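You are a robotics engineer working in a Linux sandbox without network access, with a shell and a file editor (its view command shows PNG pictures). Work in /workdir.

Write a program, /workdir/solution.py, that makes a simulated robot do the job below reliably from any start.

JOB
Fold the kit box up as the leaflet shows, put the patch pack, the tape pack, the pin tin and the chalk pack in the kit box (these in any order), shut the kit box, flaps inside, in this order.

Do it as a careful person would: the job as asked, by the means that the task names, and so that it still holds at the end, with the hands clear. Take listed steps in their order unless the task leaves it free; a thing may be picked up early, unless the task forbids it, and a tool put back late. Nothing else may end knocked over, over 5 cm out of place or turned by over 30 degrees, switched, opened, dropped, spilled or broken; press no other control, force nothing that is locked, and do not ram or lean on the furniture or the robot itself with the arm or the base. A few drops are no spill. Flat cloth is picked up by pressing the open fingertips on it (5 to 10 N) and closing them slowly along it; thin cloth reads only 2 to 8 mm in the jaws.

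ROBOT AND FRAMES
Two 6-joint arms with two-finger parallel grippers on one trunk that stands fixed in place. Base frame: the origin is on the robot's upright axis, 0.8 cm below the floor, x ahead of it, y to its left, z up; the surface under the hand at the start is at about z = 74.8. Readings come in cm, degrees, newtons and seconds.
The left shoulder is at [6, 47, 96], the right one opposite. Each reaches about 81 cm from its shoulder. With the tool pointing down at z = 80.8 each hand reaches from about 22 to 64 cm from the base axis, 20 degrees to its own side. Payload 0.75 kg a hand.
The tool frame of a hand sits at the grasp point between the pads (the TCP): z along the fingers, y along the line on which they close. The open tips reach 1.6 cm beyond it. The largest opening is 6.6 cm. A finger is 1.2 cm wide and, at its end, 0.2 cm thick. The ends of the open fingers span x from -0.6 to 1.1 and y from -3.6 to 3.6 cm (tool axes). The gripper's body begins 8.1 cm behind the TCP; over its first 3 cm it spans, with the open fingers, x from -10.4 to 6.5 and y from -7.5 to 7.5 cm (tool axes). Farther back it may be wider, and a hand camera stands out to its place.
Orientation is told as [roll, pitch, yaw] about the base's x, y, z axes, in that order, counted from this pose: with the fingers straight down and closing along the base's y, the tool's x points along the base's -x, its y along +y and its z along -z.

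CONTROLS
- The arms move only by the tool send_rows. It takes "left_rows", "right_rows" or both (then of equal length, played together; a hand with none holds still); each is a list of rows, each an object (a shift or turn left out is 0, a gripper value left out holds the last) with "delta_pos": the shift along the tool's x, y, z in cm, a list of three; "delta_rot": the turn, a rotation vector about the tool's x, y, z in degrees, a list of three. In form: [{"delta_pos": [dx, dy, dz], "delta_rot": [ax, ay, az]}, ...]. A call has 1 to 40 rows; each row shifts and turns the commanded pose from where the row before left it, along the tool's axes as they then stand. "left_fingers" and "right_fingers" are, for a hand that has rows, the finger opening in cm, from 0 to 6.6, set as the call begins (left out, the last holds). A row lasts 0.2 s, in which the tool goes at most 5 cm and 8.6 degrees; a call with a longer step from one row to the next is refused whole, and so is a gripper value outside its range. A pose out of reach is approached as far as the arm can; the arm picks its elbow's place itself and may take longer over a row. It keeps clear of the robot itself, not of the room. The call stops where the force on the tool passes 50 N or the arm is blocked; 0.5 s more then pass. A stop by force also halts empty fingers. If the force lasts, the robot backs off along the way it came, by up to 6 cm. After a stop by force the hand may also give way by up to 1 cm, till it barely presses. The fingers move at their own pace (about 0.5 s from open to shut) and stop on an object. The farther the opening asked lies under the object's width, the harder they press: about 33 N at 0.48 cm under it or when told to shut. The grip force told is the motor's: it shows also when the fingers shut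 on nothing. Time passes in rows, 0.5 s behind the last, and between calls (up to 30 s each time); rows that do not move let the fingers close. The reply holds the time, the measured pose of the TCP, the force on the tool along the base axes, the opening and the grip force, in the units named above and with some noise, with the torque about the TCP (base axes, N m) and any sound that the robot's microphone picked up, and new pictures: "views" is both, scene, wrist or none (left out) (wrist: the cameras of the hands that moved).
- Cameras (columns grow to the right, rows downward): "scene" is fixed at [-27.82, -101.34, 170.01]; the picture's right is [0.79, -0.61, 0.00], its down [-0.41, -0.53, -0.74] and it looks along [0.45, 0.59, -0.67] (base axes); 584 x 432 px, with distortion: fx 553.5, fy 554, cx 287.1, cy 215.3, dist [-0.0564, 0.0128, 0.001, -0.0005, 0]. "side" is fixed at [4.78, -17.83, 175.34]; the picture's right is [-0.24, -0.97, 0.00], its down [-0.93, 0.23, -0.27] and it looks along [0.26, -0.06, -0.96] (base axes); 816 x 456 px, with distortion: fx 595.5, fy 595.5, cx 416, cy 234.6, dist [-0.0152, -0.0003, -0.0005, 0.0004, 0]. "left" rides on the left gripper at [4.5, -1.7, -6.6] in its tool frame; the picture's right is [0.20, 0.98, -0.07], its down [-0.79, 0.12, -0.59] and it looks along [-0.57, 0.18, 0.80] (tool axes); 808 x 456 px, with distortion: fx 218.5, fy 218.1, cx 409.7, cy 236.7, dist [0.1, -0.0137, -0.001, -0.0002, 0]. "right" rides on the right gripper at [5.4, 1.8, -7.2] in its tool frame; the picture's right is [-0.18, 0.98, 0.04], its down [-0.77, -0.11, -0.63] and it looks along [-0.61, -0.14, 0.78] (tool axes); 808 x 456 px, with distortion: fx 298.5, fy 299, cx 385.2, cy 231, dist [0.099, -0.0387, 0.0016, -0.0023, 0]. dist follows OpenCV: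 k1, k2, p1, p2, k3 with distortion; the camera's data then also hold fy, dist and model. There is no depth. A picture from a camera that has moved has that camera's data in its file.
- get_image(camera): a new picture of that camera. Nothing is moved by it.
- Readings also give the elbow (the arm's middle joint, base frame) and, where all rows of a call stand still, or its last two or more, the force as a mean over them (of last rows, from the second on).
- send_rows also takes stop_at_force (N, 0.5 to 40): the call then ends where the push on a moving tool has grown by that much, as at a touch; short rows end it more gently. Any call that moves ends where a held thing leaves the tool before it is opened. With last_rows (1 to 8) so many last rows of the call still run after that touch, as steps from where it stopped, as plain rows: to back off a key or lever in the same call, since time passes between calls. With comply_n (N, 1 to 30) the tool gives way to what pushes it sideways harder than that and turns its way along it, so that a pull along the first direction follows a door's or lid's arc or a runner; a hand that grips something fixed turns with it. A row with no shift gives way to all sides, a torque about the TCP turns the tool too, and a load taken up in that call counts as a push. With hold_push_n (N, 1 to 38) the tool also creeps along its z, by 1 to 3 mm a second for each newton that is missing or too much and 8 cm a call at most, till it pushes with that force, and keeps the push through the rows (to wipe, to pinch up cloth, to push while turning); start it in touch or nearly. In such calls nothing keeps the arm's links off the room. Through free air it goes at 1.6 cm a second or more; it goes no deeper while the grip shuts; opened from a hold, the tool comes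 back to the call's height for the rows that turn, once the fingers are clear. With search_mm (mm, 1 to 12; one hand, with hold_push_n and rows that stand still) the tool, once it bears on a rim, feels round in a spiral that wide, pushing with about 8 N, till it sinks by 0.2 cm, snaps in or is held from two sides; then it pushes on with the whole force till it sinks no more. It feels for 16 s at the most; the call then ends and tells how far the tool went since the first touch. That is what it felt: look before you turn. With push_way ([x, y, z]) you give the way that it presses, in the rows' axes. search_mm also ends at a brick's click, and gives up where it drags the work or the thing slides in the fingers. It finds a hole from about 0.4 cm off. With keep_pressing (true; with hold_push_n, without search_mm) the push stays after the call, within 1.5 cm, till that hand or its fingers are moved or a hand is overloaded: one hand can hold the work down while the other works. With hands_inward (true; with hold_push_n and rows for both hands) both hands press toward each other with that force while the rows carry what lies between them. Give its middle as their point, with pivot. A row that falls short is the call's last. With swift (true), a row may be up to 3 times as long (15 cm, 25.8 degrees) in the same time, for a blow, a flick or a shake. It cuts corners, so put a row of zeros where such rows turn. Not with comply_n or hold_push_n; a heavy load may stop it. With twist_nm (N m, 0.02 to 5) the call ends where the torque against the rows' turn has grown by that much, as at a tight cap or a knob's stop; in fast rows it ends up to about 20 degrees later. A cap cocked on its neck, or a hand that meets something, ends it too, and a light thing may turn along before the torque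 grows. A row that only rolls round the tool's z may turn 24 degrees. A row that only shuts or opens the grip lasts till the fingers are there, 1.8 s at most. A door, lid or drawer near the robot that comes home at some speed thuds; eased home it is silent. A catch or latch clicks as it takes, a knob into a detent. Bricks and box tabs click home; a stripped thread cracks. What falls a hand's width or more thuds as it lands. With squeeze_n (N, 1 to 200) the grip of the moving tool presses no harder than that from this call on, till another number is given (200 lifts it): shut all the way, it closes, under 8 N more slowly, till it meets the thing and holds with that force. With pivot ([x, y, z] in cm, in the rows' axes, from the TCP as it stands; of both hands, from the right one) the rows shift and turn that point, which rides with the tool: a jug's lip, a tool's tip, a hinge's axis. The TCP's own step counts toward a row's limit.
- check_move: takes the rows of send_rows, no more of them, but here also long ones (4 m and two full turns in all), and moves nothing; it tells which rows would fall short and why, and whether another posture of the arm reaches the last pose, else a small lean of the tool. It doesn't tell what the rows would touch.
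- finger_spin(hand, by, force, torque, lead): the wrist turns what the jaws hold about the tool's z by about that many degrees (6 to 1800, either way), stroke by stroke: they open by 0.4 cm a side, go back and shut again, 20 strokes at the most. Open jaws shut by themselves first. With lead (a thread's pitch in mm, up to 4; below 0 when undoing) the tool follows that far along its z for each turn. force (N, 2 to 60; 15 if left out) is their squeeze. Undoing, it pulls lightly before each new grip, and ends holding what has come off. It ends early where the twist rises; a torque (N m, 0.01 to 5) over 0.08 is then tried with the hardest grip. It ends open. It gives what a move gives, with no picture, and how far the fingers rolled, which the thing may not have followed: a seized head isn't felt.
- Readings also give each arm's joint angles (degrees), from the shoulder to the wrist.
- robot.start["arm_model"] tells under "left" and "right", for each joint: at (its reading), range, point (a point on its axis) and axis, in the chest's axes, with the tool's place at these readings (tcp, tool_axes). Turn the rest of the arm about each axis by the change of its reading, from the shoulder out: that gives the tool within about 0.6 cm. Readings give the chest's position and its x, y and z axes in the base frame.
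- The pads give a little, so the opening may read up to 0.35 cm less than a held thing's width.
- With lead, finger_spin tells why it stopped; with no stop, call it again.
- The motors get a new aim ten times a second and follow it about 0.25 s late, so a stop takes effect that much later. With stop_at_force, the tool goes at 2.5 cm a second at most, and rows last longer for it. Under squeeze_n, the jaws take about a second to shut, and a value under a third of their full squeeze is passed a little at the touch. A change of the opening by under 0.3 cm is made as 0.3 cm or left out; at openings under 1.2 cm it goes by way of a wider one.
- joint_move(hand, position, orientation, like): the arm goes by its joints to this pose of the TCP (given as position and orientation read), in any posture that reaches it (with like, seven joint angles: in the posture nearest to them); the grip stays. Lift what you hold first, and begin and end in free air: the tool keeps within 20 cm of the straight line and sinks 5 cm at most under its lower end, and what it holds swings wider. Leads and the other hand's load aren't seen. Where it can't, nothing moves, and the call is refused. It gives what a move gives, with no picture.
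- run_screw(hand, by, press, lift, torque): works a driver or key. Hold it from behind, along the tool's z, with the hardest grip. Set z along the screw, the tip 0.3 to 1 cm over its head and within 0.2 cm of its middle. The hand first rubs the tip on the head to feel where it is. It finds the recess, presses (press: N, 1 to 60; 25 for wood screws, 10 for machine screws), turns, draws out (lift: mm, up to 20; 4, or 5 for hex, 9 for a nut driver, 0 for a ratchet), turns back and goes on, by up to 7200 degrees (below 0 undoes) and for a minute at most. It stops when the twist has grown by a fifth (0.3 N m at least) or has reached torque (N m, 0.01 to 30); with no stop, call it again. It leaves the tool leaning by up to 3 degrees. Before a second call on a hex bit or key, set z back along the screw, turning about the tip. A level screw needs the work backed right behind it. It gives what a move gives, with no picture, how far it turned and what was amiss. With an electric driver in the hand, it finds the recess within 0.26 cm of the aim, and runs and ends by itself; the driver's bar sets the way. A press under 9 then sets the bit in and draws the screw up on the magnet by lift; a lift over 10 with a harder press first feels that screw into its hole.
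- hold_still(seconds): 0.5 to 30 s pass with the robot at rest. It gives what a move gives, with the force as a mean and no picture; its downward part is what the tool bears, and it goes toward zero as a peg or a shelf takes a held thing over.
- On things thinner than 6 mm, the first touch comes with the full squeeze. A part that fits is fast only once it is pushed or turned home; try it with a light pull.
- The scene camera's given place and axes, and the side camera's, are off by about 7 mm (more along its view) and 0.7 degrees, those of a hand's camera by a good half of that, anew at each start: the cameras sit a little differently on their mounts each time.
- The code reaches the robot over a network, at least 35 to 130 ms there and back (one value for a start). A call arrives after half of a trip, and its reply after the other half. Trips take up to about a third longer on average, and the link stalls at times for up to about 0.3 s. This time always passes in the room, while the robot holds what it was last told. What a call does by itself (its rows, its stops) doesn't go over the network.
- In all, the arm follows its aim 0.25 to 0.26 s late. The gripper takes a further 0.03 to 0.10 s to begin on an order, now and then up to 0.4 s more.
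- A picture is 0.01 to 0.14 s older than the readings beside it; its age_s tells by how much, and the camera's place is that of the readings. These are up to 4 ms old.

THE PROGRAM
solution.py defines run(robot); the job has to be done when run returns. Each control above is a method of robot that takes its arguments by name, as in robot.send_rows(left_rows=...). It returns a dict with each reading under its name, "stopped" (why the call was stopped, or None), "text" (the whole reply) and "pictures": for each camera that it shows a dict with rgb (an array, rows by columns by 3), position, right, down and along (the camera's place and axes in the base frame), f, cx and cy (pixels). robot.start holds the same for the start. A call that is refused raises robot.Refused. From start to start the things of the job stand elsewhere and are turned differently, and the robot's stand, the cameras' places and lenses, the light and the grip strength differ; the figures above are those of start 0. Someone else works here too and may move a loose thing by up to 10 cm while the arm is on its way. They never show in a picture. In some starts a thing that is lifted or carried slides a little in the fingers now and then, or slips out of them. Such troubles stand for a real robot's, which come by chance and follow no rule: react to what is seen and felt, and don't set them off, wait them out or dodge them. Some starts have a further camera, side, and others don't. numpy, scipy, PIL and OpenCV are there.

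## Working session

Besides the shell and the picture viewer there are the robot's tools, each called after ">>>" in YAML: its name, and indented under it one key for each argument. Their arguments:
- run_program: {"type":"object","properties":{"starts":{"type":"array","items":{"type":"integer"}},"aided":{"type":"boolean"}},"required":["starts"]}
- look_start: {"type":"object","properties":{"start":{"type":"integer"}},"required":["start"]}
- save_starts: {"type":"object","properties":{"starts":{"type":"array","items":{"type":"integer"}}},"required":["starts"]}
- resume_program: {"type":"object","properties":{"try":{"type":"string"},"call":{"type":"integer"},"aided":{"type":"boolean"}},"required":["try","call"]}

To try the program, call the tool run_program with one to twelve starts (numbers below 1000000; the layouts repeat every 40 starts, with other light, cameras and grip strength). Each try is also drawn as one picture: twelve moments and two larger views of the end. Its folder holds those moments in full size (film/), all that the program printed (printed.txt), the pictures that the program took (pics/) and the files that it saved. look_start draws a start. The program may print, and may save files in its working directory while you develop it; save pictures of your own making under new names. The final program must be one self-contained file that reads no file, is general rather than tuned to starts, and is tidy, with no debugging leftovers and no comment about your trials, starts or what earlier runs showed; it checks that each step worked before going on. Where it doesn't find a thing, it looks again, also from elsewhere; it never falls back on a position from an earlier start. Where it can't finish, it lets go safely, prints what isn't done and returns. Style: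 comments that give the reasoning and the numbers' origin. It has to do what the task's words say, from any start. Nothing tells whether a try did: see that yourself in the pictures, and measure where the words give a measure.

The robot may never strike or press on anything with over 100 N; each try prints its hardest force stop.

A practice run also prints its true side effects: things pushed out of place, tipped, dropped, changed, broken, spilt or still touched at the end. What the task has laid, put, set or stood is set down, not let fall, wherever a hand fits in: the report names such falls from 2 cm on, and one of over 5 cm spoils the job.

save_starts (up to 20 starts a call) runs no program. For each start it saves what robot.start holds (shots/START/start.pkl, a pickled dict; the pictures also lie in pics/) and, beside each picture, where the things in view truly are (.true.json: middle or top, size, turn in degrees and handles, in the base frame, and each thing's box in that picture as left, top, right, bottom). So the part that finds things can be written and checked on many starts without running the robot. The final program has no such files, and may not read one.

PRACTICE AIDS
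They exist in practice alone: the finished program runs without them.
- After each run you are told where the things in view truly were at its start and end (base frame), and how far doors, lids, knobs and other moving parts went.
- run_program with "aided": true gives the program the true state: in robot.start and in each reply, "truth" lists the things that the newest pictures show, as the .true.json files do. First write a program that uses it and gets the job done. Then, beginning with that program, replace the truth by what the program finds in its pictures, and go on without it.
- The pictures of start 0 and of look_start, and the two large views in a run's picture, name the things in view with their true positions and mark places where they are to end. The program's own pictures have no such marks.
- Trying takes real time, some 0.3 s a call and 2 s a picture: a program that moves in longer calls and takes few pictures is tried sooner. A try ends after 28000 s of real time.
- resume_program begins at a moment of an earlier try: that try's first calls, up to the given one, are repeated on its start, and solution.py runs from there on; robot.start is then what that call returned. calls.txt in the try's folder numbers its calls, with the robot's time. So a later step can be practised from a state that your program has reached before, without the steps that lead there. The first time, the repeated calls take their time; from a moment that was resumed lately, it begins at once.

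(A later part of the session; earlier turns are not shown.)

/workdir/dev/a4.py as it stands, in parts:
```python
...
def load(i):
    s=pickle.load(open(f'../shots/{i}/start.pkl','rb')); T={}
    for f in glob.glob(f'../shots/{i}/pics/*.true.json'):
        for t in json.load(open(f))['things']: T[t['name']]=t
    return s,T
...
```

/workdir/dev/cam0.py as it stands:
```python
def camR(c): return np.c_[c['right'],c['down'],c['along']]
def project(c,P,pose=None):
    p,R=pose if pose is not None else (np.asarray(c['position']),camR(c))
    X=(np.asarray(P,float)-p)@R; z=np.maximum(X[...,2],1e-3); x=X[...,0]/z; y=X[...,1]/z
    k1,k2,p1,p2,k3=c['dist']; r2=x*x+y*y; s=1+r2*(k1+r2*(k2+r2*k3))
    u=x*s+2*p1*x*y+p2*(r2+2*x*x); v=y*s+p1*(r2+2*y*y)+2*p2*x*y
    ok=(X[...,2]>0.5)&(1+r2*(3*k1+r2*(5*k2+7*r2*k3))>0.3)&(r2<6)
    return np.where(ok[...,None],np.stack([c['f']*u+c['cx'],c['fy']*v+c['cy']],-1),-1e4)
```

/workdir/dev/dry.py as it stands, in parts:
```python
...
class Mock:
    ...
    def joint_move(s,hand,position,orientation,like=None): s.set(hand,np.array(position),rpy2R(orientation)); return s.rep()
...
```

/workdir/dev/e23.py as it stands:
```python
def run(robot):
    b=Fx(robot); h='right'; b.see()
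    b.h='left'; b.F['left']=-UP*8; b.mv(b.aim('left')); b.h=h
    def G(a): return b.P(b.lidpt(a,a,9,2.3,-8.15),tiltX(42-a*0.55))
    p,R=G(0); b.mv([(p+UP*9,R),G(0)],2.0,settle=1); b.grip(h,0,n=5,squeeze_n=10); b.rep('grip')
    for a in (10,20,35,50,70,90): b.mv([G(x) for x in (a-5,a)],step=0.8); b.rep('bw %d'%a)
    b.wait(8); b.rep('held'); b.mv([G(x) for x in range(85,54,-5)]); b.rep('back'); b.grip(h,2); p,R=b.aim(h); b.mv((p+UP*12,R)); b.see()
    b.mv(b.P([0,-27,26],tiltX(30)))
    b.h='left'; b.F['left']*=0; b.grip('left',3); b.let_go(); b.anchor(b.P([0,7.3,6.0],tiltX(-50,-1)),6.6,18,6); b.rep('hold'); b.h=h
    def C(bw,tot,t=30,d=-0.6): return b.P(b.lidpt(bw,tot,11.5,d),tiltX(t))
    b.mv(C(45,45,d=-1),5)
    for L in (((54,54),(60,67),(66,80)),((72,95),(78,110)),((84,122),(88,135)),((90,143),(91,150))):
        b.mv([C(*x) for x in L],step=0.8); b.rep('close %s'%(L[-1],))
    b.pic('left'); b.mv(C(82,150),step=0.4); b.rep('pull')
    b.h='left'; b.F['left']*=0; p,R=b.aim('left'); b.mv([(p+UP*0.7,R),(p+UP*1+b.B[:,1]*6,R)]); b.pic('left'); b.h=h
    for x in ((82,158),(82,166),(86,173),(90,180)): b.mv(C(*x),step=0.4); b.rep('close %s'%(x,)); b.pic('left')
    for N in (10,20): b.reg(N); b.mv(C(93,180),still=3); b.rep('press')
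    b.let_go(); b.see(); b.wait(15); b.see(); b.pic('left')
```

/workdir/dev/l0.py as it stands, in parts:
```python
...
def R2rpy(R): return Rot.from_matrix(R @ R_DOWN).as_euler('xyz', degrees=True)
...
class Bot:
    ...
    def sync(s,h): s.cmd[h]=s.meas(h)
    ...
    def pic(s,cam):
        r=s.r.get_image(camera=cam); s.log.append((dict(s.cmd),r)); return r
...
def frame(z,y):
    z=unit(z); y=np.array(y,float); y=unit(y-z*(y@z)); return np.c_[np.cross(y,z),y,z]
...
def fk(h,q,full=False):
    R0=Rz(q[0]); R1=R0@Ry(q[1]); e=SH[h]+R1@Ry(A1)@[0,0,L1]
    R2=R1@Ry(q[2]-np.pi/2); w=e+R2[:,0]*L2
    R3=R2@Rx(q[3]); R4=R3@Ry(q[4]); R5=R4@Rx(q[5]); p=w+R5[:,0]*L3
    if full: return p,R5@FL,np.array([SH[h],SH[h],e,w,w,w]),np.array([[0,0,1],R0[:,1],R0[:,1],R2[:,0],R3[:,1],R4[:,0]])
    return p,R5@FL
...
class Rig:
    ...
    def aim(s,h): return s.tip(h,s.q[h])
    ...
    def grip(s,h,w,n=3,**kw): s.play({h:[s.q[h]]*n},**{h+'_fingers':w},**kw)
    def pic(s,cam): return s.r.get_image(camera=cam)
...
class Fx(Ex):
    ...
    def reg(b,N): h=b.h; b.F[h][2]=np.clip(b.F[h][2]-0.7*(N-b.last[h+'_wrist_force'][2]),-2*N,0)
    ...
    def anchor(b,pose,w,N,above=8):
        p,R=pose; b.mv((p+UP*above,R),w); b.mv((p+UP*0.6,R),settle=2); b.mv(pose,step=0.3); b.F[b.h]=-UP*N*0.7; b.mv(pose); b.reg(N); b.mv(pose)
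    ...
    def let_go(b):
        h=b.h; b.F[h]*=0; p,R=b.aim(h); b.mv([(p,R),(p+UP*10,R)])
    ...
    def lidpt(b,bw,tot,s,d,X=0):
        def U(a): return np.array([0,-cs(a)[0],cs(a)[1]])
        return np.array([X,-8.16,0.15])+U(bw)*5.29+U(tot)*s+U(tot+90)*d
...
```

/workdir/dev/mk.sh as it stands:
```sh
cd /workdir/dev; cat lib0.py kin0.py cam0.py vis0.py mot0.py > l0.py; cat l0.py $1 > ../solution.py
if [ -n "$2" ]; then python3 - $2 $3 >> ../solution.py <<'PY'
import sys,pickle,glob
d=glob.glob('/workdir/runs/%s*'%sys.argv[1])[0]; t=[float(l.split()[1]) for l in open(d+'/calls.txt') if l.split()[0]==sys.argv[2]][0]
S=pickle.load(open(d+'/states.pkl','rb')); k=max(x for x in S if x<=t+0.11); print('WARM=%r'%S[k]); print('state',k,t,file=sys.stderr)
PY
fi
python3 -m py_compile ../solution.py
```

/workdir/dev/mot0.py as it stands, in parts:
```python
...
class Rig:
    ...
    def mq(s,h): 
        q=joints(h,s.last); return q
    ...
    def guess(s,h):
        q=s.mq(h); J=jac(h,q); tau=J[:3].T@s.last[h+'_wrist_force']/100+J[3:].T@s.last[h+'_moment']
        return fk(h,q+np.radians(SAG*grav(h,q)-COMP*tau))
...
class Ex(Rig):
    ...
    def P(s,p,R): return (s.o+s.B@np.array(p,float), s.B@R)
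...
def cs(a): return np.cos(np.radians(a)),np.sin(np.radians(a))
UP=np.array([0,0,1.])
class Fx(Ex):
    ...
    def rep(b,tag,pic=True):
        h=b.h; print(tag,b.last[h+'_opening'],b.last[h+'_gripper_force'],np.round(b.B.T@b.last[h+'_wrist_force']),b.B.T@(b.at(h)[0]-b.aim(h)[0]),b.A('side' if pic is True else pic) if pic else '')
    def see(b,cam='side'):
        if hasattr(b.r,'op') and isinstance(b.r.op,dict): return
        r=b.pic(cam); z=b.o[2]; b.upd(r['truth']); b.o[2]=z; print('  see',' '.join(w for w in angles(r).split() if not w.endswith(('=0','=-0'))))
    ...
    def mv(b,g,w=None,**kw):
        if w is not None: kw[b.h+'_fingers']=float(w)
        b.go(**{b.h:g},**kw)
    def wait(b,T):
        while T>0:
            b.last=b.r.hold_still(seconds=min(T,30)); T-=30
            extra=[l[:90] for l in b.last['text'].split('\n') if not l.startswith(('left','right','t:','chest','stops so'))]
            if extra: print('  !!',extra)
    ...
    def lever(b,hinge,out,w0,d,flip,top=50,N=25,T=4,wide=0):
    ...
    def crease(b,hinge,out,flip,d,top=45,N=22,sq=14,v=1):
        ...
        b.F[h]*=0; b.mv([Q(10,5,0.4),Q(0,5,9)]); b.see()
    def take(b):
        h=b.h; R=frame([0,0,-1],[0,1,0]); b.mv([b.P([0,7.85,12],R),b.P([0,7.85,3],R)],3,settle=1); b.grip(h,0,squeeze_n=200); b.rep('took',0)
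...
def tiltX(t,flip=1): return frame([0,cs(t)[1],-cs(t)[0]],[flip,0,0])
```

```bash
cd /workdir/dev
tail -6 ../runs/034_start21/calls.txt | tr '\n' ';'; python3 - <<'EOF'
s=open('mot0.py').read()
s=s.replace("    def take(b):","""    def sync(b,h):
        p,R=fk(h,b.mq(h)); p=p+UP; b.last=b.r.joint_move(hand=h,position=p.tolist(),orientation=R2rpy(R).tolist(),like=b.last[h+'_joint angles']); b.cmd[h]=(p,R); b.q[h]=b.mq(h); b.bias[h]*=0; b.F[h]*=0
    def take(b):""")
open('mot0.py','w').write(s)
s=open('e23.py').read()
s=s.replace("""    b.h='left'; b.F['left']=-UP*8""","""    X=np.array([1.,0,0]); Y=np.array([0,1.,0]); b.sync('right'); b.mv(b.P([0,-20,14],tiltX(0))); b.sync('left')
    b.h='left'; b.mv([b.P([0,14,14],tiltX(-20,-1))]); b.take(); b.F['left']=-UP*5; b.h=h
    for sx in (-1,):
        def E(a,z=2.5): c,s=cs(a); return b.P(np.array([8.65*sx,-7.81,z])+4.3*np.array([-s*sx,-c,0])+0.5*np.array([c*sx,-s,0]),frame([0,.25,-1],[c*sx,-s,0]))
        b.mv([E(55,10),E(55)],0); b.mv([E(a) for a in range(65,160,10)],step=1); b.rep('ear'); b.wait(8); b.mv([E(a) for a in range(145,75,-10)]+[E(80,10)]); b.rep('free')
    b.mv([b.P([0,-20,12],tiltX(0)),b.P([0,-20,12],frame(-UP,[0,1,0]))])
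    b.see(); b.lever(np.array([8.2,-22.7,0]),X,6.6,1.7,-1,T=6); b.crease([8.2,-22.7,0],X,-1,2.5,v=0)
    b.h='left'; b.F['left']=-UP*8""").replace("tiltX(42-a*0.55)","tiltX(42-a*0.55,-1)").replace("tiltX(30)","tiltX(30,-1)").replace("tiltX(t))","tiltX(t,-1))")
open('e27.py','w').write(s)
EOF
sed -i 's/^MOCK=.*/MOCK=np.array(eval(__import__("os").environ.get("DRY","0,0,0")))/' mot0.py; sh mk.sh e27.py; DRY=1,7,0 python3 dry.py 21
```

```text
590 999.1 s get_image;591 1000.9 s send_rows;592 1001.0 s get_image;593 1016.5 s hold_still;594 1016.6 s get_image;595 1016.7 s get_image;dry ok 125 calls 138 sLIMIT call 11 right [ 40.83  13.72 107.21   6.7   55.42 177.1 ]
LIMIT call 11 right [ 41.16  14.01 107.61   7.66  54.65 183.13]
LIMIT call 11 right [ 41.51  14.26 108.18   8.58  53.76 189.18]
LIMIT call 11 right [ 41.9   14.47 108.39   9.45  52.77 195.29]
LIMIT call 11 right [ 42.33  14.65 108.66  10.26  51.67 201.44]
LIMIT call 11 right [ 42.8   14.8  108.97  10.99  50.47 207.66]
LIMIT call 11 right [ 43.32  14.94 109.31  11.64  49.2  213.96]
LIMIT call 11 right [ 43.89  15.07 109.68  12.18  47.85 220.36]
LIMIT call 11 right [ 44.51  15.19 110.06  12.61  46.44 226.88]
LIMIT call 11 right [ 45.2   15.32 110.44  12.9   44.99 233.53]
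LIMIT call 11 right [ 45.93  15.45 110.8   13.05  43.51 240.33]
LIMIT call 11 right [ 46.73  15.61 111.14  12.97  42.03 247.31]
LIMIT call 11 right [ 47.58  15.79 111.44  12.44  40.56 254.48]
LIMIT call 11 right [ 48.49  15.99 111.68  12.01  39.12 261.87]
LIMIT call 11 right [ 49.45  16.24 111.85  11.36  37.74 269.49]
LIMIT call 11 right [ 49.45  19.33 113.03  12.8   33.58 267.72]
LIMIT call 11 right [ 49.45  22.69 113.8   14.14  29.56 266.09]
LIMIT call 11 right [ 49.45  26.28 114.18  15.83  25.73 264.14]
LIMIT call 12 right [ 49.32  26.74 112.51  15.29  26.64 259.23]
LIMIT call 12 right [ 49.2   27.2  111.59  15.09  27.09 254.32]
LIMIT call 12 right [ 49.27  27.66 110.66  14.87  27.53 249.49]
LIMIT call 12 right [ 49.34  28.12 109.73  14.65  27.97 244.65]
LIMIT call 12 right [ 49.52  28.58 108.81  14.41  28.39 239.89]
LIMIT call 12 right [ 49.65  29.04 107.89  14.18  28.82 235.13]
LIMIT call 12 right [ 49.86  29.48 107.01  13.93  29.21 230.45]
LIMIT call 12 right [ 50.07  29.92 106.13  13.69  29.6  225.76]
LIMIT call 12 right [ 50.36  30.33 105.31  13.43  29.95 221.15]
LIMIT call 12 right [ 50.64  30.73 104.49  13.18  30.31 216.54]
LIMIT call 12 right [ 50.99  31.1  103.77  12.93  30.61 212.02]
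LIMIT call 12 right [ 51.34  31.46 103.03  12.69  30.91 207.49]
LIMIT call 12 right [ 51.74  31.77 102.42  12.44  31.15 203.04]
LIMIT call 12 right [ 52.14  32.08 101.79  12.2   31.4  198.59]
LIMIT call 12 right [ 52.58  32.33 101.3   11.96  31.57 194.22]
LIMIT call 12 right [ 53.02  32.57 100.8   11.73  31.75 189.84]
LIMIT call 12 right [ 53.5   32.75 100.45  11.5   31.86 185.53]
LIMIT call 12 right [ 53.97  32.92 100.09  11.28  31.97 181.22]
LIMIT call 12 right [ 54.46  33.02  99.9   11.07  32.   176.96]
LIMIT call 15 right [ 54.26  32.18 100.66  11.43  31.92 177.36]
LIMIT call 15 right [ 53.77  31.29 100.85  11.64  31.82 181.62]
LIMIT call 15 right [ 53.3   31.11 101.21  11.86  31.46 185.93]
LIMIT call 15 right [ 52.82  30.94 101.56  12.09  31.29 190.24]
LIMIT call 15 right [ 52.38  30.7  102.06  12.32  31.11 194.62]
LIMIT call 15 right [ 51.94  30.46 102.55  12.56  30.94 198.99]
LIMIT call 15 right [ 51.54  30.16 103.18  12.8   30.69 203.44]
LIMIT call 15 right [ 51.14  29.86 103.79  13.05  30.45 207.89]
LIMIT call 15 right [ 50.79  29.5  104.53  13.29  30.15 212.42]
LIMIT call 15 right [ 50.44  29.14 105.25  13.54  29.85 216.94]
LIMIT call 15 right [ 50.16  28.74 106.07  13.79  29.49 221.55]
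LIMIT call 15 right [ 49.87  28.35 106.89  14.05  29.14 226.16]
LIMIT call 15 right [ 49.66  27.92 107.77  14.29  28.75 230.85]
LIMIT call 15 right [ 49.45  27.49 108.65  14.54  28.36 235.53]
LIMIT call 15 right [ 49.41  24.82 108.64  13.2   31.44 237.94]
LIMIT call 15 right [ 49.38  22.28 107.64  12.35  34.17 240.23]
LIMIT call 15 right [ 49.34  19.85 107.19  11.61  37.01 242.43]
LIMIT call 15 right [ 49.3   17.57 106.51  10.96  39.93 244.54]
LIMIT call 17 right [ 48.29  17.24 107.1   11.79  41.29 236.6 ]
LIMIT call 17 right [ 47.33  16.94 107.41  12.    42.68 229.31]
LIMIT call 17 right [ 46.42  16.66 107.49  11.99  44.08 222.23]
LIMIT call 17 right [ 45.58  16.4  107.49  11.43  45.45 215.35]
LIMIT call 17 right [ 44.79  16.15 107.48  11.05  46.78 208.64]
LIMIT call 17 right [ 44.06  15.89 107.5   10.51  48.05 202.07]
LIMIT call 17 right [ 43.39  15.62 107.53   9.83  49.23 195.62]
LIMIT call 17 right [ 42.76  15.33 107.6    9.04  50.31 189.28]
LIMIT call 17 right [ 42.19  15.02 107.72   8.15  51.29 183.03]
LIMIT call 17 right [ 41.65  14.67 107.89   7.18  52.15 176.86]
```

```bash
cd /workdir/dev; sed -i 's/b.mv(b.P(\[0,-20,14\],tiltX(0))); b.sync/b.mv(b.P([0,-20,14],frame(-UP,[0,1,0]))); b.sync/; s/b.mv(\[b.P(\[0,-20,12\],tiltX(0)),b.P/b.mv([b.P([0,-20,12],tiltX(0,-1)),b.P/' e27.py; sh mk.sh e27.py; DRY=1,7,0 python3 dry.py 21 2>&1 | tail -5; sh mk.sh e27.py 034 591
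```

```text
LIMIT call 12 right [  54.46   33.02   99.9    11.07   32.   -183.04]
LIMIT call 12 right [  54.95   33.12   99.69   10.86   32.03 -187.31]
LIMIT call 15 right [  54.26   32.18  100.66   11.43   31.92 -182.64]
LIMIT call 15 right [  53.77   31.29  100.85   11.64   31.82 -178.38]
dry ok 125 calls 137 sstate 1000.9 1000.9
```

```bash
cd /workdir/dev; sed -i 's/frame(\[0,.25,-1\],\[c\*sx,-s,0\])/frame([0,.25,-1],[-1,0.3,0])/; s/+0.5\*np.array(\[c\*sx/+0.9*np.array([c*sx/' e27.py; sh mk.sh e27.py; DRY=1,7,0 python3 dry.py 21 2>&1 | tail -5; sh mk.sh e27.py 034 591; python3 -c "
from a4 import load
s,T=load(21); print([(j['range']) for j in s['arm_model']['right']['joints']] if 'joints' in s['arm_model']['right'] else s['arm_model']['right'])"
```

```text
dry ok 125 calls 130 s
{'at': [54.88, 29.72, 0.0, 59.18, 0.08, 92.07, 54.53], 'range': [[-175.0, 175.0], [-104.0, 70.0], [0.0, 0.0], [2.0, 178.0], [-175.0, 175.0], [-105.0, 126.0], [-175.0, 175.0]], 'point': [[6.0, -47.0, -4.81], [6.0, -47.0, 0.0], [6.0, -47.0, 0.0], [17.53, -30.6, 23.1], [29.03, -14.25, 23.49], [34.78, -6.07, 23.68], [34.67, -6.21, 13.2]], 'axis': [[0.0, 0.0, 1.0], [-0.818, 0.5752, 0.0], [0.0, 0.0, 0.0], [-0.818, 0.5752, 0.0], [0.5751, 0.8178, 0.0192], [-0.818, 0.5752, 0.0015], [-0.0109, -0.013, -0.9999]], 'slides': [False, False, False, False, False, False, False], 'tcp': [34.57, -6.33, 3.71], 'tool_axes': [[-0.9999, -0.0054, 0.0102], [-0.0055, 0.9999, -0.013], [-0.0102, -0.013, -0.9999]]}state 1000.9 1000.9
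```

>>> resume_program:
  try: "034_start21"
  call: 591
  aided: true

```text
start 21: the program ran to its end; ended at 1188 s after 123 calls; force stops 0; side effects: none; picture: runs/035_start21/film.png
truly, at the start (base frame, cm): kit box middle [38.5, -10.6, 73.6], turned 170.0 degrees; patch pack middle [35.7, 28.8, 74.5], turned 119.0 degrees; kit box inside top [38.5, -10.7, 73.7], turned 170.0 degrees; tape pack middle [48.7, 17.7, 74.3], turned -111.0 degrees; pin tin middle [60.0, 18.8, 74.4], turned 78.0 degrees; chalk pack middle [56.2, 28.8, 74.4], turned -41.0 degrees; kit box right side middle [27.4, -8.5, 73.6], turned to -0.0 degrees (shut 90.0, open 0.0); kit box front wall middle [40.5, 0.1, 73.6], turned to -0.0 degrees (shut 90.0, open 0.0); kit box right front ear middle [29.4, 2.0, 73.6], turned to -0.0 degrees (shut 90.0, open 0.0); kit box wall top middle [41.0, 3.0, 73.6], turned to -0.0 degrees (shut 90.0, open 0.0); kit box inner wall middle [41.6, 5.9, 73.6], turned to -0.0 degrees (shut 90.0, open 0.0); kit box back wall middle [36.6, -21.2, 73.6], turned to -0.0 degrees (shut 90.0, open 0.0); kit box right back ear middle [25.5, -19.1, 73.6], turned to 0.0 degrees (shut 90.0, open 0.0); kit box left side middle [49.7, -12.6, 73.6], turned to -0.0 degrees (shut 90.0, open 0.0); side wall middle [50.2, 37.9, 79.5], turned -90.0 degrees; kit box left front ear middle [51.6, -2.0, 73.6], turned to -0.0 degrees (shut 90.0, open 0.0)
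truly, at the end (base frame, cm): kit box middle [40.1, -3.1, 73.6], turned -178.0 degrees; patch pack middle [35.7, 28.8, 74.5], turned 119.0 degrees; kit box inside top [40.1, -3.2, 73.7], turned -178.0 degrees; tape pack middle [48.7, 17.7, 74.3], turned -111.0 degrees; pin tin middle [60.0, 18.8, 74.4], turned 78.0 degrees; chalk pack middle [56.2, 28.8, 74.4], turned -41.0 degrees; kit box wall top middle [39.8, 4.8, 78.9], turned to 88.7 degrees (shut 90.0, open 0.0); kit box front wall middle [39.8, 5.1, 76.3], turned to 89.5 degrees (shut 90.0, open 0.0); kit box inner wall middle [39.8, 4.4, 76.3], turned to 90.6 degrees (shut 90.0, open 0.0); kit box right front ear middle [34.0, 4.6, 76.3], turned to 89.6 degrees (shut 90.0, open 0.0); kit box right side middle [31.4, -3.4, 76.3], turned to 89.5 degrees (shut 90.0, open 0.0); kit box left side middle [48.7, -2.8, 76.3], turned to 89.5 degrees (shut 90.0, open 0.0); kit box left back ear middle [46.1, -10.5, 76.3], turned to 93.2 degrees (shut 90.0, open 0.0); kit box right back ear middle [34.6, -11.0, 76.3], turned to 92.5 degrees (shut 90.0, open 0.0); kit box back wall middle [40.4, -13.3, 75.2], turned to 37.7 degrees (shut 90.0, open 0.0); kit box lid middle [40.7, -22.7, 79.3], turned to -19.0 degrees (shut 90.0, open 0.0)
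truly, parts that move: kit box right side turns from 90 (shut) to 0 (open) degrees: -0 at the start, -0 to 89.8 on the way, 89.5 at the end; kit box front wall turns from 90 (shut) to 0 (open) degrees: -0 at the start, -0 to 90.5 on the way, 89.5 at the end; kit box right front ear turns from 90 (shut) to 0 (open) degrees: -0 at the start, -0 to 89.6 on the way, 89.6 at the end; kit box wall top turns from 90 (shut) to 0 (open) degrees: -0 at the start, -0 to 93.5 on the way, 88.7 at the end; kit box inner wall turns from 90 (shut) to 0 (open) degrees: -0 at the start, -0 to 90.8 on the way, 90.6 at the end; kit box back wall turns from 90 (shut) to 0 (open) degrees: -0 at the start, -0.4 to 91.2 on the way, 37.7 at the end; kit box right back ear turns from 90 (shut) to 0 (open) degrees: 0 at the start, 0 to 155.3 on the way, 92.5 at the end; kit box left side turns from 90 (shut) to 0 (open) degrees: -0 at the start, -0 to 89.8 on the way, 89.5 at the end
  0.11 -0.23] 
ear 0.0 5.8 [2. 3. 0.] [ 0.12 -0.27 -0.15] box [40.2,-3.5,73.6] y-174.0 t0 bw=-0 fw=90 iw=90 lbe=93 ls=90 l=0 rbe=155 rlw=95 rs=90 wt=90
free 0.0 6.0 [ 0.  1. -3.] [-0.08 -0.06 -0.  ] rbe=92
  see box [40.2, -3.5, 73.6] y-174.0 t0 fw=90 iw=90 lbe=93 ls=90 lf=102 rlw=95 rs=90 wt=90
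squeeze 6.57 9.3 [-3. -2. 23.] [-0.15 -0.16 -0.17] 
lifted 5.26 9.8 [-4. -2. 33.] [-0.26 -0.04 -0.29] [40.1,-3.6,73.6] iw=91 llw=75 lf=102
held 0.36 13.6 [ 5. -0. 20.] [ 0.29 -0.36 -0.04] [39.7,-3.5,73.6] y-177.0 llw=142 rlw=94
  see box [39.6, -3.6, 73.6] y-177.0 t0 fw=90 iw=91 lbe=93 llw=84 ls=90 lf=102 rbe=92 rs=90 wt=90
grip 0.23 10.7 [ 0. -2.  1.] [ 0.24 -0.03 -0.09] [39.6,-3.6,73.6] rbe=92 rlw=89
bw 10 0.25 11.8 [ 0. -2. -5.] [ 0.17 -0.25 -0.25] [39.6,-3.6,73.8] t1 bw=8 iw=90 l=-2 rlw=90 wt=91
bw 20 0.25 11.3 [ 1. -2. -4.] [ 0.2  -0.4  -0.29] t2 bw=14 iw=89 l=2
bw 35 0.23 11.9 [-1. -6. -5.] [ 0.19 -1.05 -0.55] [39.7,-3.6,73.9] bw=32 l=-7 wt=92
bw 50 0.23 10.8 [-4. -9. -2.] [ 0.35 -1.18 -0.49] [39.9,-3.3,73.9] bw=55 l=-21 lf=103 rlw=89
bw 70 0.23 11.1 [ -4. -10.  -1.] [ 0.43 -1.17 -0.48] [39.9,-3.2,73.8] t1 bw=90 iw=90 l=-45 wt=91
bw 90 0.29 10.1 [ -4. -13.   6.] [ 1.01 -1.71 -0.07] [40.9,-1.8,73.6] y-180.0 t0 bw=91 l=-28 lf=104 rbe=109 rlw=88 wt=90
held 0.25 9.2 [ -3. -11.   5.] [ 0.99 -1.53 -0.04] rlw=89
back 0.25 8.7 [ 5.  5. -3.] [ 0.   -0.01 -0.17] [40.0,-3.0,73.8] y-179.0 t1 bw=61 l=-19 rbe=92 rlw=88 wt=91
  see box [40.0, -3.0, 73.6] y-178.0 t0 bw=38 fw=90 iw=90 lbe=93 ls=90 lf=103 rbe=92 rlw=88 rs=90 wt=90
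hold 6.57 0.1 [-1.  0. 14.] [-0.05  0.03 -0.24] [40.1,-3.1,73.6] y-178.0 t0 bw=38 iw=91 lbe=93 lf=103 wt=89
close (66, 80) 5.05 0.1 [-4. -3. -0.] [-0.02 -0.1  -0.25] llw=84 l=-19
close (78, 110) 5.05 0.1 [-3. -4.  1.] [-0.06 -0.16 -0.21] lbe=93 rbe=92
close (88, 135) 5.05 0.0 [-2. -3.  1.] [ 0.03 -0.06 -0.15] 
close (91, 150) 5.05 0.0 [-3. -4.  1.] [-0.13 -0.07 -0.21] 
pull 5.05 0.1 [ 3.  5. -2.] [-0.12 -0.   -0.1 ] 
close (82, 158) 5.05 0.1 [-3. -4.  2.] [ 0.03 -0.11 -0.15] 
close (82, 166) 5.05 0.0 [-3. -3.  1.] [ 0.07 -0.14 -0.09] 
close (86, 173) 5.05 0.1 [-3. -3.  1.] [-0.09 -0.13 -0.21] 
close (90, 180) 5.05 0.1 [-3. -3.  2.] [ 0.04 -0.15 -0.18] 
press 5.05 0.0 [-2. -3.  0.] [-0.1  -0.4  -0.73] 
press 5.05 0.0 [0. 1. 1.] [-0.42 -0.71 -1.93] 
  see box [40.1, -3.1, 73.6] y-178.0 t0 bw=38 fw=90 iw=91 lbe=93 ls=90 l=-19 rbe=92 rlw=88 rs=90 wt=89
  see box [40.1, -3.1, 73.6] y-178.0 t0 bw=38 fw=90 iw=91 lbe=93 ls=90 l=-19 rbe=92 rlw=88 rs=90 wt=89
```

```bash
cd /workdir/dev; tail -6 ../runs/035_start21/calls.txt | tr '\n' ';'; cat > e28.py <<'EOF'
def run(robot):
    b=Fx(robot); h='right'; b.see(); b.sync(h); b.sync('left')
    def C(bw,tot,t=50,d=-0.5,s=12): return b.P(b.lidpt(bw,tot,s,d),tiltX(t,1))
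    b.mv([b.P([0,-10,22],frame(-UP,[0,1,0])),b.P([0,-33,22],tiltX(20)),b.P([0,-33,5],tiltX(50))],5)
    b.h='left'; b.mv([b.P([0,14,14],tiltX(-20,-1))]); b.take(); b.F['left']=-UP*8; b.mv(b.aim('left')); b.h=h
    b.mv(b.P([0,-24,5],tiltX(50)),step=1)
    for L in (((40,30),(45,45)),((52,60),(58,75),(64,90))):
        b.mv([C(*x) for x in L],step=0.8); b.rep('lift %s'%(L[-1],))
    b.mv(C(75,90,s=5),step=0.8); b.rep('slide'); b.mv(C(92,90,s=0),step=0.8); b.rep('slide'); b.wait(8); b.rep('held')
    b.mv([C(75,90,s=5),C(64,90),C(52,60),C(45,45)],step=1); b.see()
    b.h='left'; b.F['left']*=0; b.grip('left',3); b.let_go(); b.anchor(b.P([0,7.1,5.9],tiltX(-48,-1)),6.6,22,6); b.rep('hold'); b.h=h
    for L in (((54,60),(60,70),(66,80)),((72,95,45),(78,110,40)),((84,122,35),(88,135,30)),((90,143,25),(91,150,20))):
        b.mv([C(*x) for x in L],step=0.8); b.rep('close %s'%(L[-1],))
    b.pic('left'); b.mv(C(84,150,20),step=0.4); b.rep('pull')
    b.h='left'; b.F['left']*=0; p,R=b.aim('left'); b.mv([(p+UP*0.7,R),(p+UP*1+b.B[:,1]*6,R)]); b.pic('left'); b.h=h
    for x in ((84,158,20),(84,166,20),(87,173,20),(90,180,20)): b.mv(C(*x),step=0.4); b.rep('close %s'%(x,)); b.pic('left')
    for N in (8,14): b.reg(N); b.mv(C(93,180,20),still=3); b.rep('press')
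    b.let_go(); b.see(); b.wait(15); b.see(); b.pic('left')
EOF
sh mk.sh e28.py; DRY=1,7,0 python3 dry.py 21 2>&1 | tail -5
```

```text
709 1170.5 s get_image;710 1172.3 s send_rows;711 1172.3 s get_image;712 1187.9 s hold_still;713 1188.0 s get_image;714 1188.0 s get_image;dry ok 65 calls 70 s
```

```bash
cd /workdir/dev; sh mk.sh e28.py 035 710
```

```text
state 1172.3 1172.3
```

>>> resume_program:
  try: "035_start21"
  call: 710
  aided: true

```text
start 21: the program ran to its end; ended at 1270 s after 65 calls; force stops 0; side effects: kit box flap is still touched; picture: runs/036_start21/film.png
truly, at the start (base frame, cm): kit box middle [38.5, -10.6, 73.6], turned 170.0 degrees; patch pack middle [35.7, 28.8, 74.5], turned 119.0 degrees; kit box inside top [38.5, -10.7, 73.7], turned 170.0 degrees; tape pack middle [48.7, 17.7, 74.3], turned -111.0 degrees; pin tin middle [60.0, 18.8, 74.4], turned 78.0 degrees; chalk pack middle [56.2, 28.8, 74.4], turned -41.0 degrees; kit box right side middle [27.4, -8.5, 73.6], turned to -0.0 degrees (shut 90.0, open 0.0); kit box front wall middle [40.5, 0.1, 73.6], turned to -0.0 degrees (shut 90.0, open 0.0); kit box right front ear middle [29.4, 2.0, 73.6], turned to -0.0 degrees (shut 90.0, open 0.0); kit box wall top middle [41.0, 3.0, 73.6], turned to -0.0 degrees (shut 90.0, open 0.0); kit box inner wall middle [41.6, 5.9, 73.6], turned to -0.0 degrees (shut 90.0, open 0.0); kit box back wall middle [36.6, -21.2, 73.6], turned to -0.0 degrees (shut 90.0, open 0.0); kit box right back ear middle [25.5, -19.1, 73.6], turned to 0.0 degrees (shut 90.0, open 0.0); kit box left side middle [49.7, -12.6, 73.6], turned to -0.0 degrees (shut 90.0, open 0.0); side wall middle [50.2, 37.9, 79.5], turned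 -90.0 degrees; kit box left front ear middle [51.6, -2.0, 73.6], turned to -0.0 degrees (shut 90.0, open 0.0)
truly, at the end (base frame, cm): kit box middle [40.0, -1.3, 73.6], turned -179.0 degrees; patch pack middle [35.7, 28.8, 74.5], turned 119.0 degrees; kit box inside top [40.0, -1.5, 73.8], turned -179.0 degrees; tape pack middle [48.7, 17.7, 74.3], turned -111.0 degrees; pin tin middle [60.0, 18.8, 74.4], turned 78.0 degrees; chalk pack middle [56.2, 28.8, 74.4], turned -41.0 degrees; kit box lid flap middle [39.9, 1.9, 87.4], turned to 102.1 degrees (shut 90.0, open 0.0); kit box wall top middle [39.8, 6.6, 78.9], turned to 86.7 degrees (shut 90.0, open 0.0); kit box front wall middle [39.8, 6.9, 76.3], turned to 89.5 degrees (shut 90.0, open 0.0); kit box inner wall middle [39.8, 6.2, 76.3], turned to 92.5 degrees (shut 90.0, open 0.0); kit box lid middle [40.0, -4.8, 84.1], turned to 57.2 degrees (shut 90.0, open 0.0); kit box left lid wing middle [48.3, -3.0, 82.8], turned to 87.0 degrees (shut 90.0, open 0.0); kit box right lid wing middle [31.7, -3.3, 82.8], turned to 88.1 degrees (shut 90.0, open 0.0); kit box right side middle [31.3, -1.5, 76.3], turned to 89.7 degrees (shut 90.0, open 0.0); kit box left side middle [48.6, -1.1, 76.3], turned to 89.7 degrees (shut 90.0, open 0.0); kit box back wall middle [40.1, -9.9, 76.2], turned to 79.6 degrees (shut 90.0, open 0.0)
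truly, parts that move: kit box right side turns from 90 (shut) to 0 (open) degrees: -0 at the start, -0 to 89.7 on the way, 89.7 at the end; kit box front wall turns from 90 (shut) to 0 (open) degrees: -0 at the start, -0 to 90.5 on the way, 89.5 at the end; kit box right front ear turns from 90 (shut) to 0 (open) degrees: -0 at the start, -0 to -0 on the way, -0 at the end; kit box wall top turns from 90 (shut) to 0 (open) degrees: -0 at the start, -0 to 91.7 on the way, 86.7 at the end; kit box inner wall turns from 90 (shut) to 0 (open) degrees: -0 at the start, -0 to 92.5 on the way, 92.5 at the end; kit box back wall turns from 90 (shut) to 0 (open) degrees: -0 at the start, -0.2 to 91.2 on the way, 79.6 at the end; kit box right back ear turns from 90 (shut) to 0 (open) degrees: 0 at the start, 0 to 155.3 on the way, 92.4 at the end; kit box left side turns from 90 (shut) to 0 (open) degrees: -0 at the start, -0 to 89.7 on the way, 89.7 at the end
  see box [40.1, -3.1, 73.6] y-178.0 t0 bw=38 fw=90 iw=91 lbe=93 ls=90 l=-19 rbe=92 rlw=88 rs=90 wt=89
took 0.84 32.9 [0. 1. 4.] [ 0.06 -0.    0.01] 
lift (45, 45) 5.05 0.1 [ 0.  0. -3.] [-0.03 -0.04  0.03] box [40.0,-2.9,73.6] y-178.0 t0 bw=58 fw=90 iw=92 llw=84 ls=90 l=-14 lf=103 rlw=88 rs=90 wt=88
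lift (64, 90) 5.05 0.1 [-3. -2.  0.] [ 0.12 -0.13 -0.19] bw=87 l=-6
slide 5.05 0.0 [-1. -2.  1.] [ 0.04 -0.3  -0.36] bw=86 lbe=93 l=-7 rbe=92
slide 5.05 0.1 [-2. -3.  2.] [ 0.31 -0.43 -0.11] bw=90 ls=90 l=-12
held 5.05 0.1 [-3. -4.  2.] [ 0.31 -0.43 -0.11] [40.1,-3.0,73.6]
  see box [40.1, -3.0, 73.6] y-178.0 t0 bw=57 fw=90 iw=92 llw=84 ls=90 l=-12 lf=103 rlw=88 rs=90 wt=88
hold 6.59 0.1 [-2.  1. 17.] [-0.07 -0.07 -0.25] [40.1,-2.9,73.6] bw=57 l=-13 lf=103 rs=90 wt=87
close (66, 80) 5.05 0.0 [-2. -2. -1.] [ 0.13 -0.09 -0.07] bw=82 l=-8
close (78, 110, 40) 5.05 0.0 [-4. -3.  0.] [ 0.22 -0.12 -0.2 ] bw=90 l=15
close (88, 135, 30) 5.05 0.3 [-4. -6. -0.] [ 0.31 -0.44 -0.28] bw=91 llw=86 l=42
close (91, 150, 20) 5.05 0.1 [-4. -6.  0.] [ 0.32 -0.38 -0.3 ] llw=88 l=58
pull 5.04 0.1 [ 5.  6. -0.] [ 0.23 -0.01  0.02] bw=90 l=57
close (84, 158, 20) 5.04 0.1 [-3. -5.  2.] [0.13 0.07 0.04] [40.1,-2.8,73.6] l=64 lf=102
close (84, 166, 20) 5.05 0.0 [-4. -4.  2.] [0.09 0.09 0.  ] l=73
close (87, 173, 20) 5.05 0.4 [-4. -5.  2.] [ 0.21 -0.03 -0.08] [40.1,-2.7,73.6] l=81
close (90, 180, 20) 5.05 0.0 [-3. -4.  2.] [ 0.23 -0.03 -0.03] [40.1,-2.5,73.6] l=88
press 5.05 0.2 [-3. -4.  2.] [ 0.22 -0.26 -0.4 ] [40.1,-2.4,73.6] l=90
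press 5.05 0.1 [-2. -4.  5.] [ 0.06 -0.4  -0.91] [39.9,-2.5,73.6] l=92
  see box [40.0, -1.3, 73.6] y-179.0 t0 bw=80 fw=90 iw=92 llw=87 ls=90 l=57 lf=102 rlw=88 rs=90 wt=87
  see box [40.0, -1.3, 73.6] y-179.0 t0 bw=80 fw=90 iw=92 llw=87 ls=90 l=57 lf=102 rlw=88 rs=90 wt=87
```

```bash
cd /workdir; ls dev runs; wc -l dev/*.py
```

```text
dev:
a3.py
a4.py
a5.py
a6.py
a7.py
a8.py
a9.py
cal.pkl
cam0.py
dry.py
e1.py
e10.py
e11.py
e12.py
e13.py
e14.py
e15.py
e16.py
e17.py
e18.py
e19.py
e2.py
e20.py
e21.py
e22.py
e23.py
e24.py
e25.py
e26.py
e27.py
e28.py
e3.py
e4.py
e5.py
e6.py
e7.py
e8.py
e9.py
kin0.py
l0.py
lib0.py
mk.sh
mont.py
mot0.py
plot.py
top.py
vis0.py

runs:
003_start1
004_start21
005_start21
005_start23
005_start35
006_start21
007_start21
008_start21
009_start21
010_start21
011_start21
012_start21
013_start21
014_start21
015_start21
016_start21
017_start21
018_start21
019_start21
020_start21
021_start21
022_start21
023_start21
024_start21
025_start21
026_start21
027_start21
028_start21
029_start21
030_start21
031_start21
032_start21
033_start21
034_start21
035_start21
036_start21
   23 dev/a3.py
   34 dev/a4.py
   28 dev/a5.py
   28 dev/a6.py
   28 dev/a7.py
   26 dev/a8.py
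   11 dev/a9.py
    8 dev/cam0.py
   33 dev/dry.py
   30 dev/e1.py
   17 dev/e10.py
   23 dev/e11.py
   32 dev/e12.py
   43 dev/e13.py
   10 dev/e14.py
    7 dev/e15.py
   12 dev/e16.py
    6 dev/e17.py
    6 dev/e18.py
   24 dev/e19.py
   23 dev/e2.py
   10 dev/e20.py
   12 dev/e21.py
   13 dev/e22.py
   18 dev/e23.py
   10 dev/e24.py
   14 dev/e25.py
   27 dev/e26.py
   25 dev/e27.py
   18 dev/e28.py
   24 dev/e3.py
   15 dev/e4.py
   13 dev/e5.py
   20 dev/e6.py
   15 dev/e7.py
   16 dev/e8.py
   23 dev/e9.py
   30 dev/kin0.py
  312 dev/l0.py
   61 dev/lib0.py
   13 dev/mont.py
  188 dev/mot0.py
   19 dev/plot.py
   17 dev/top.py
   25 dev/vis0.py
 1390 total
```

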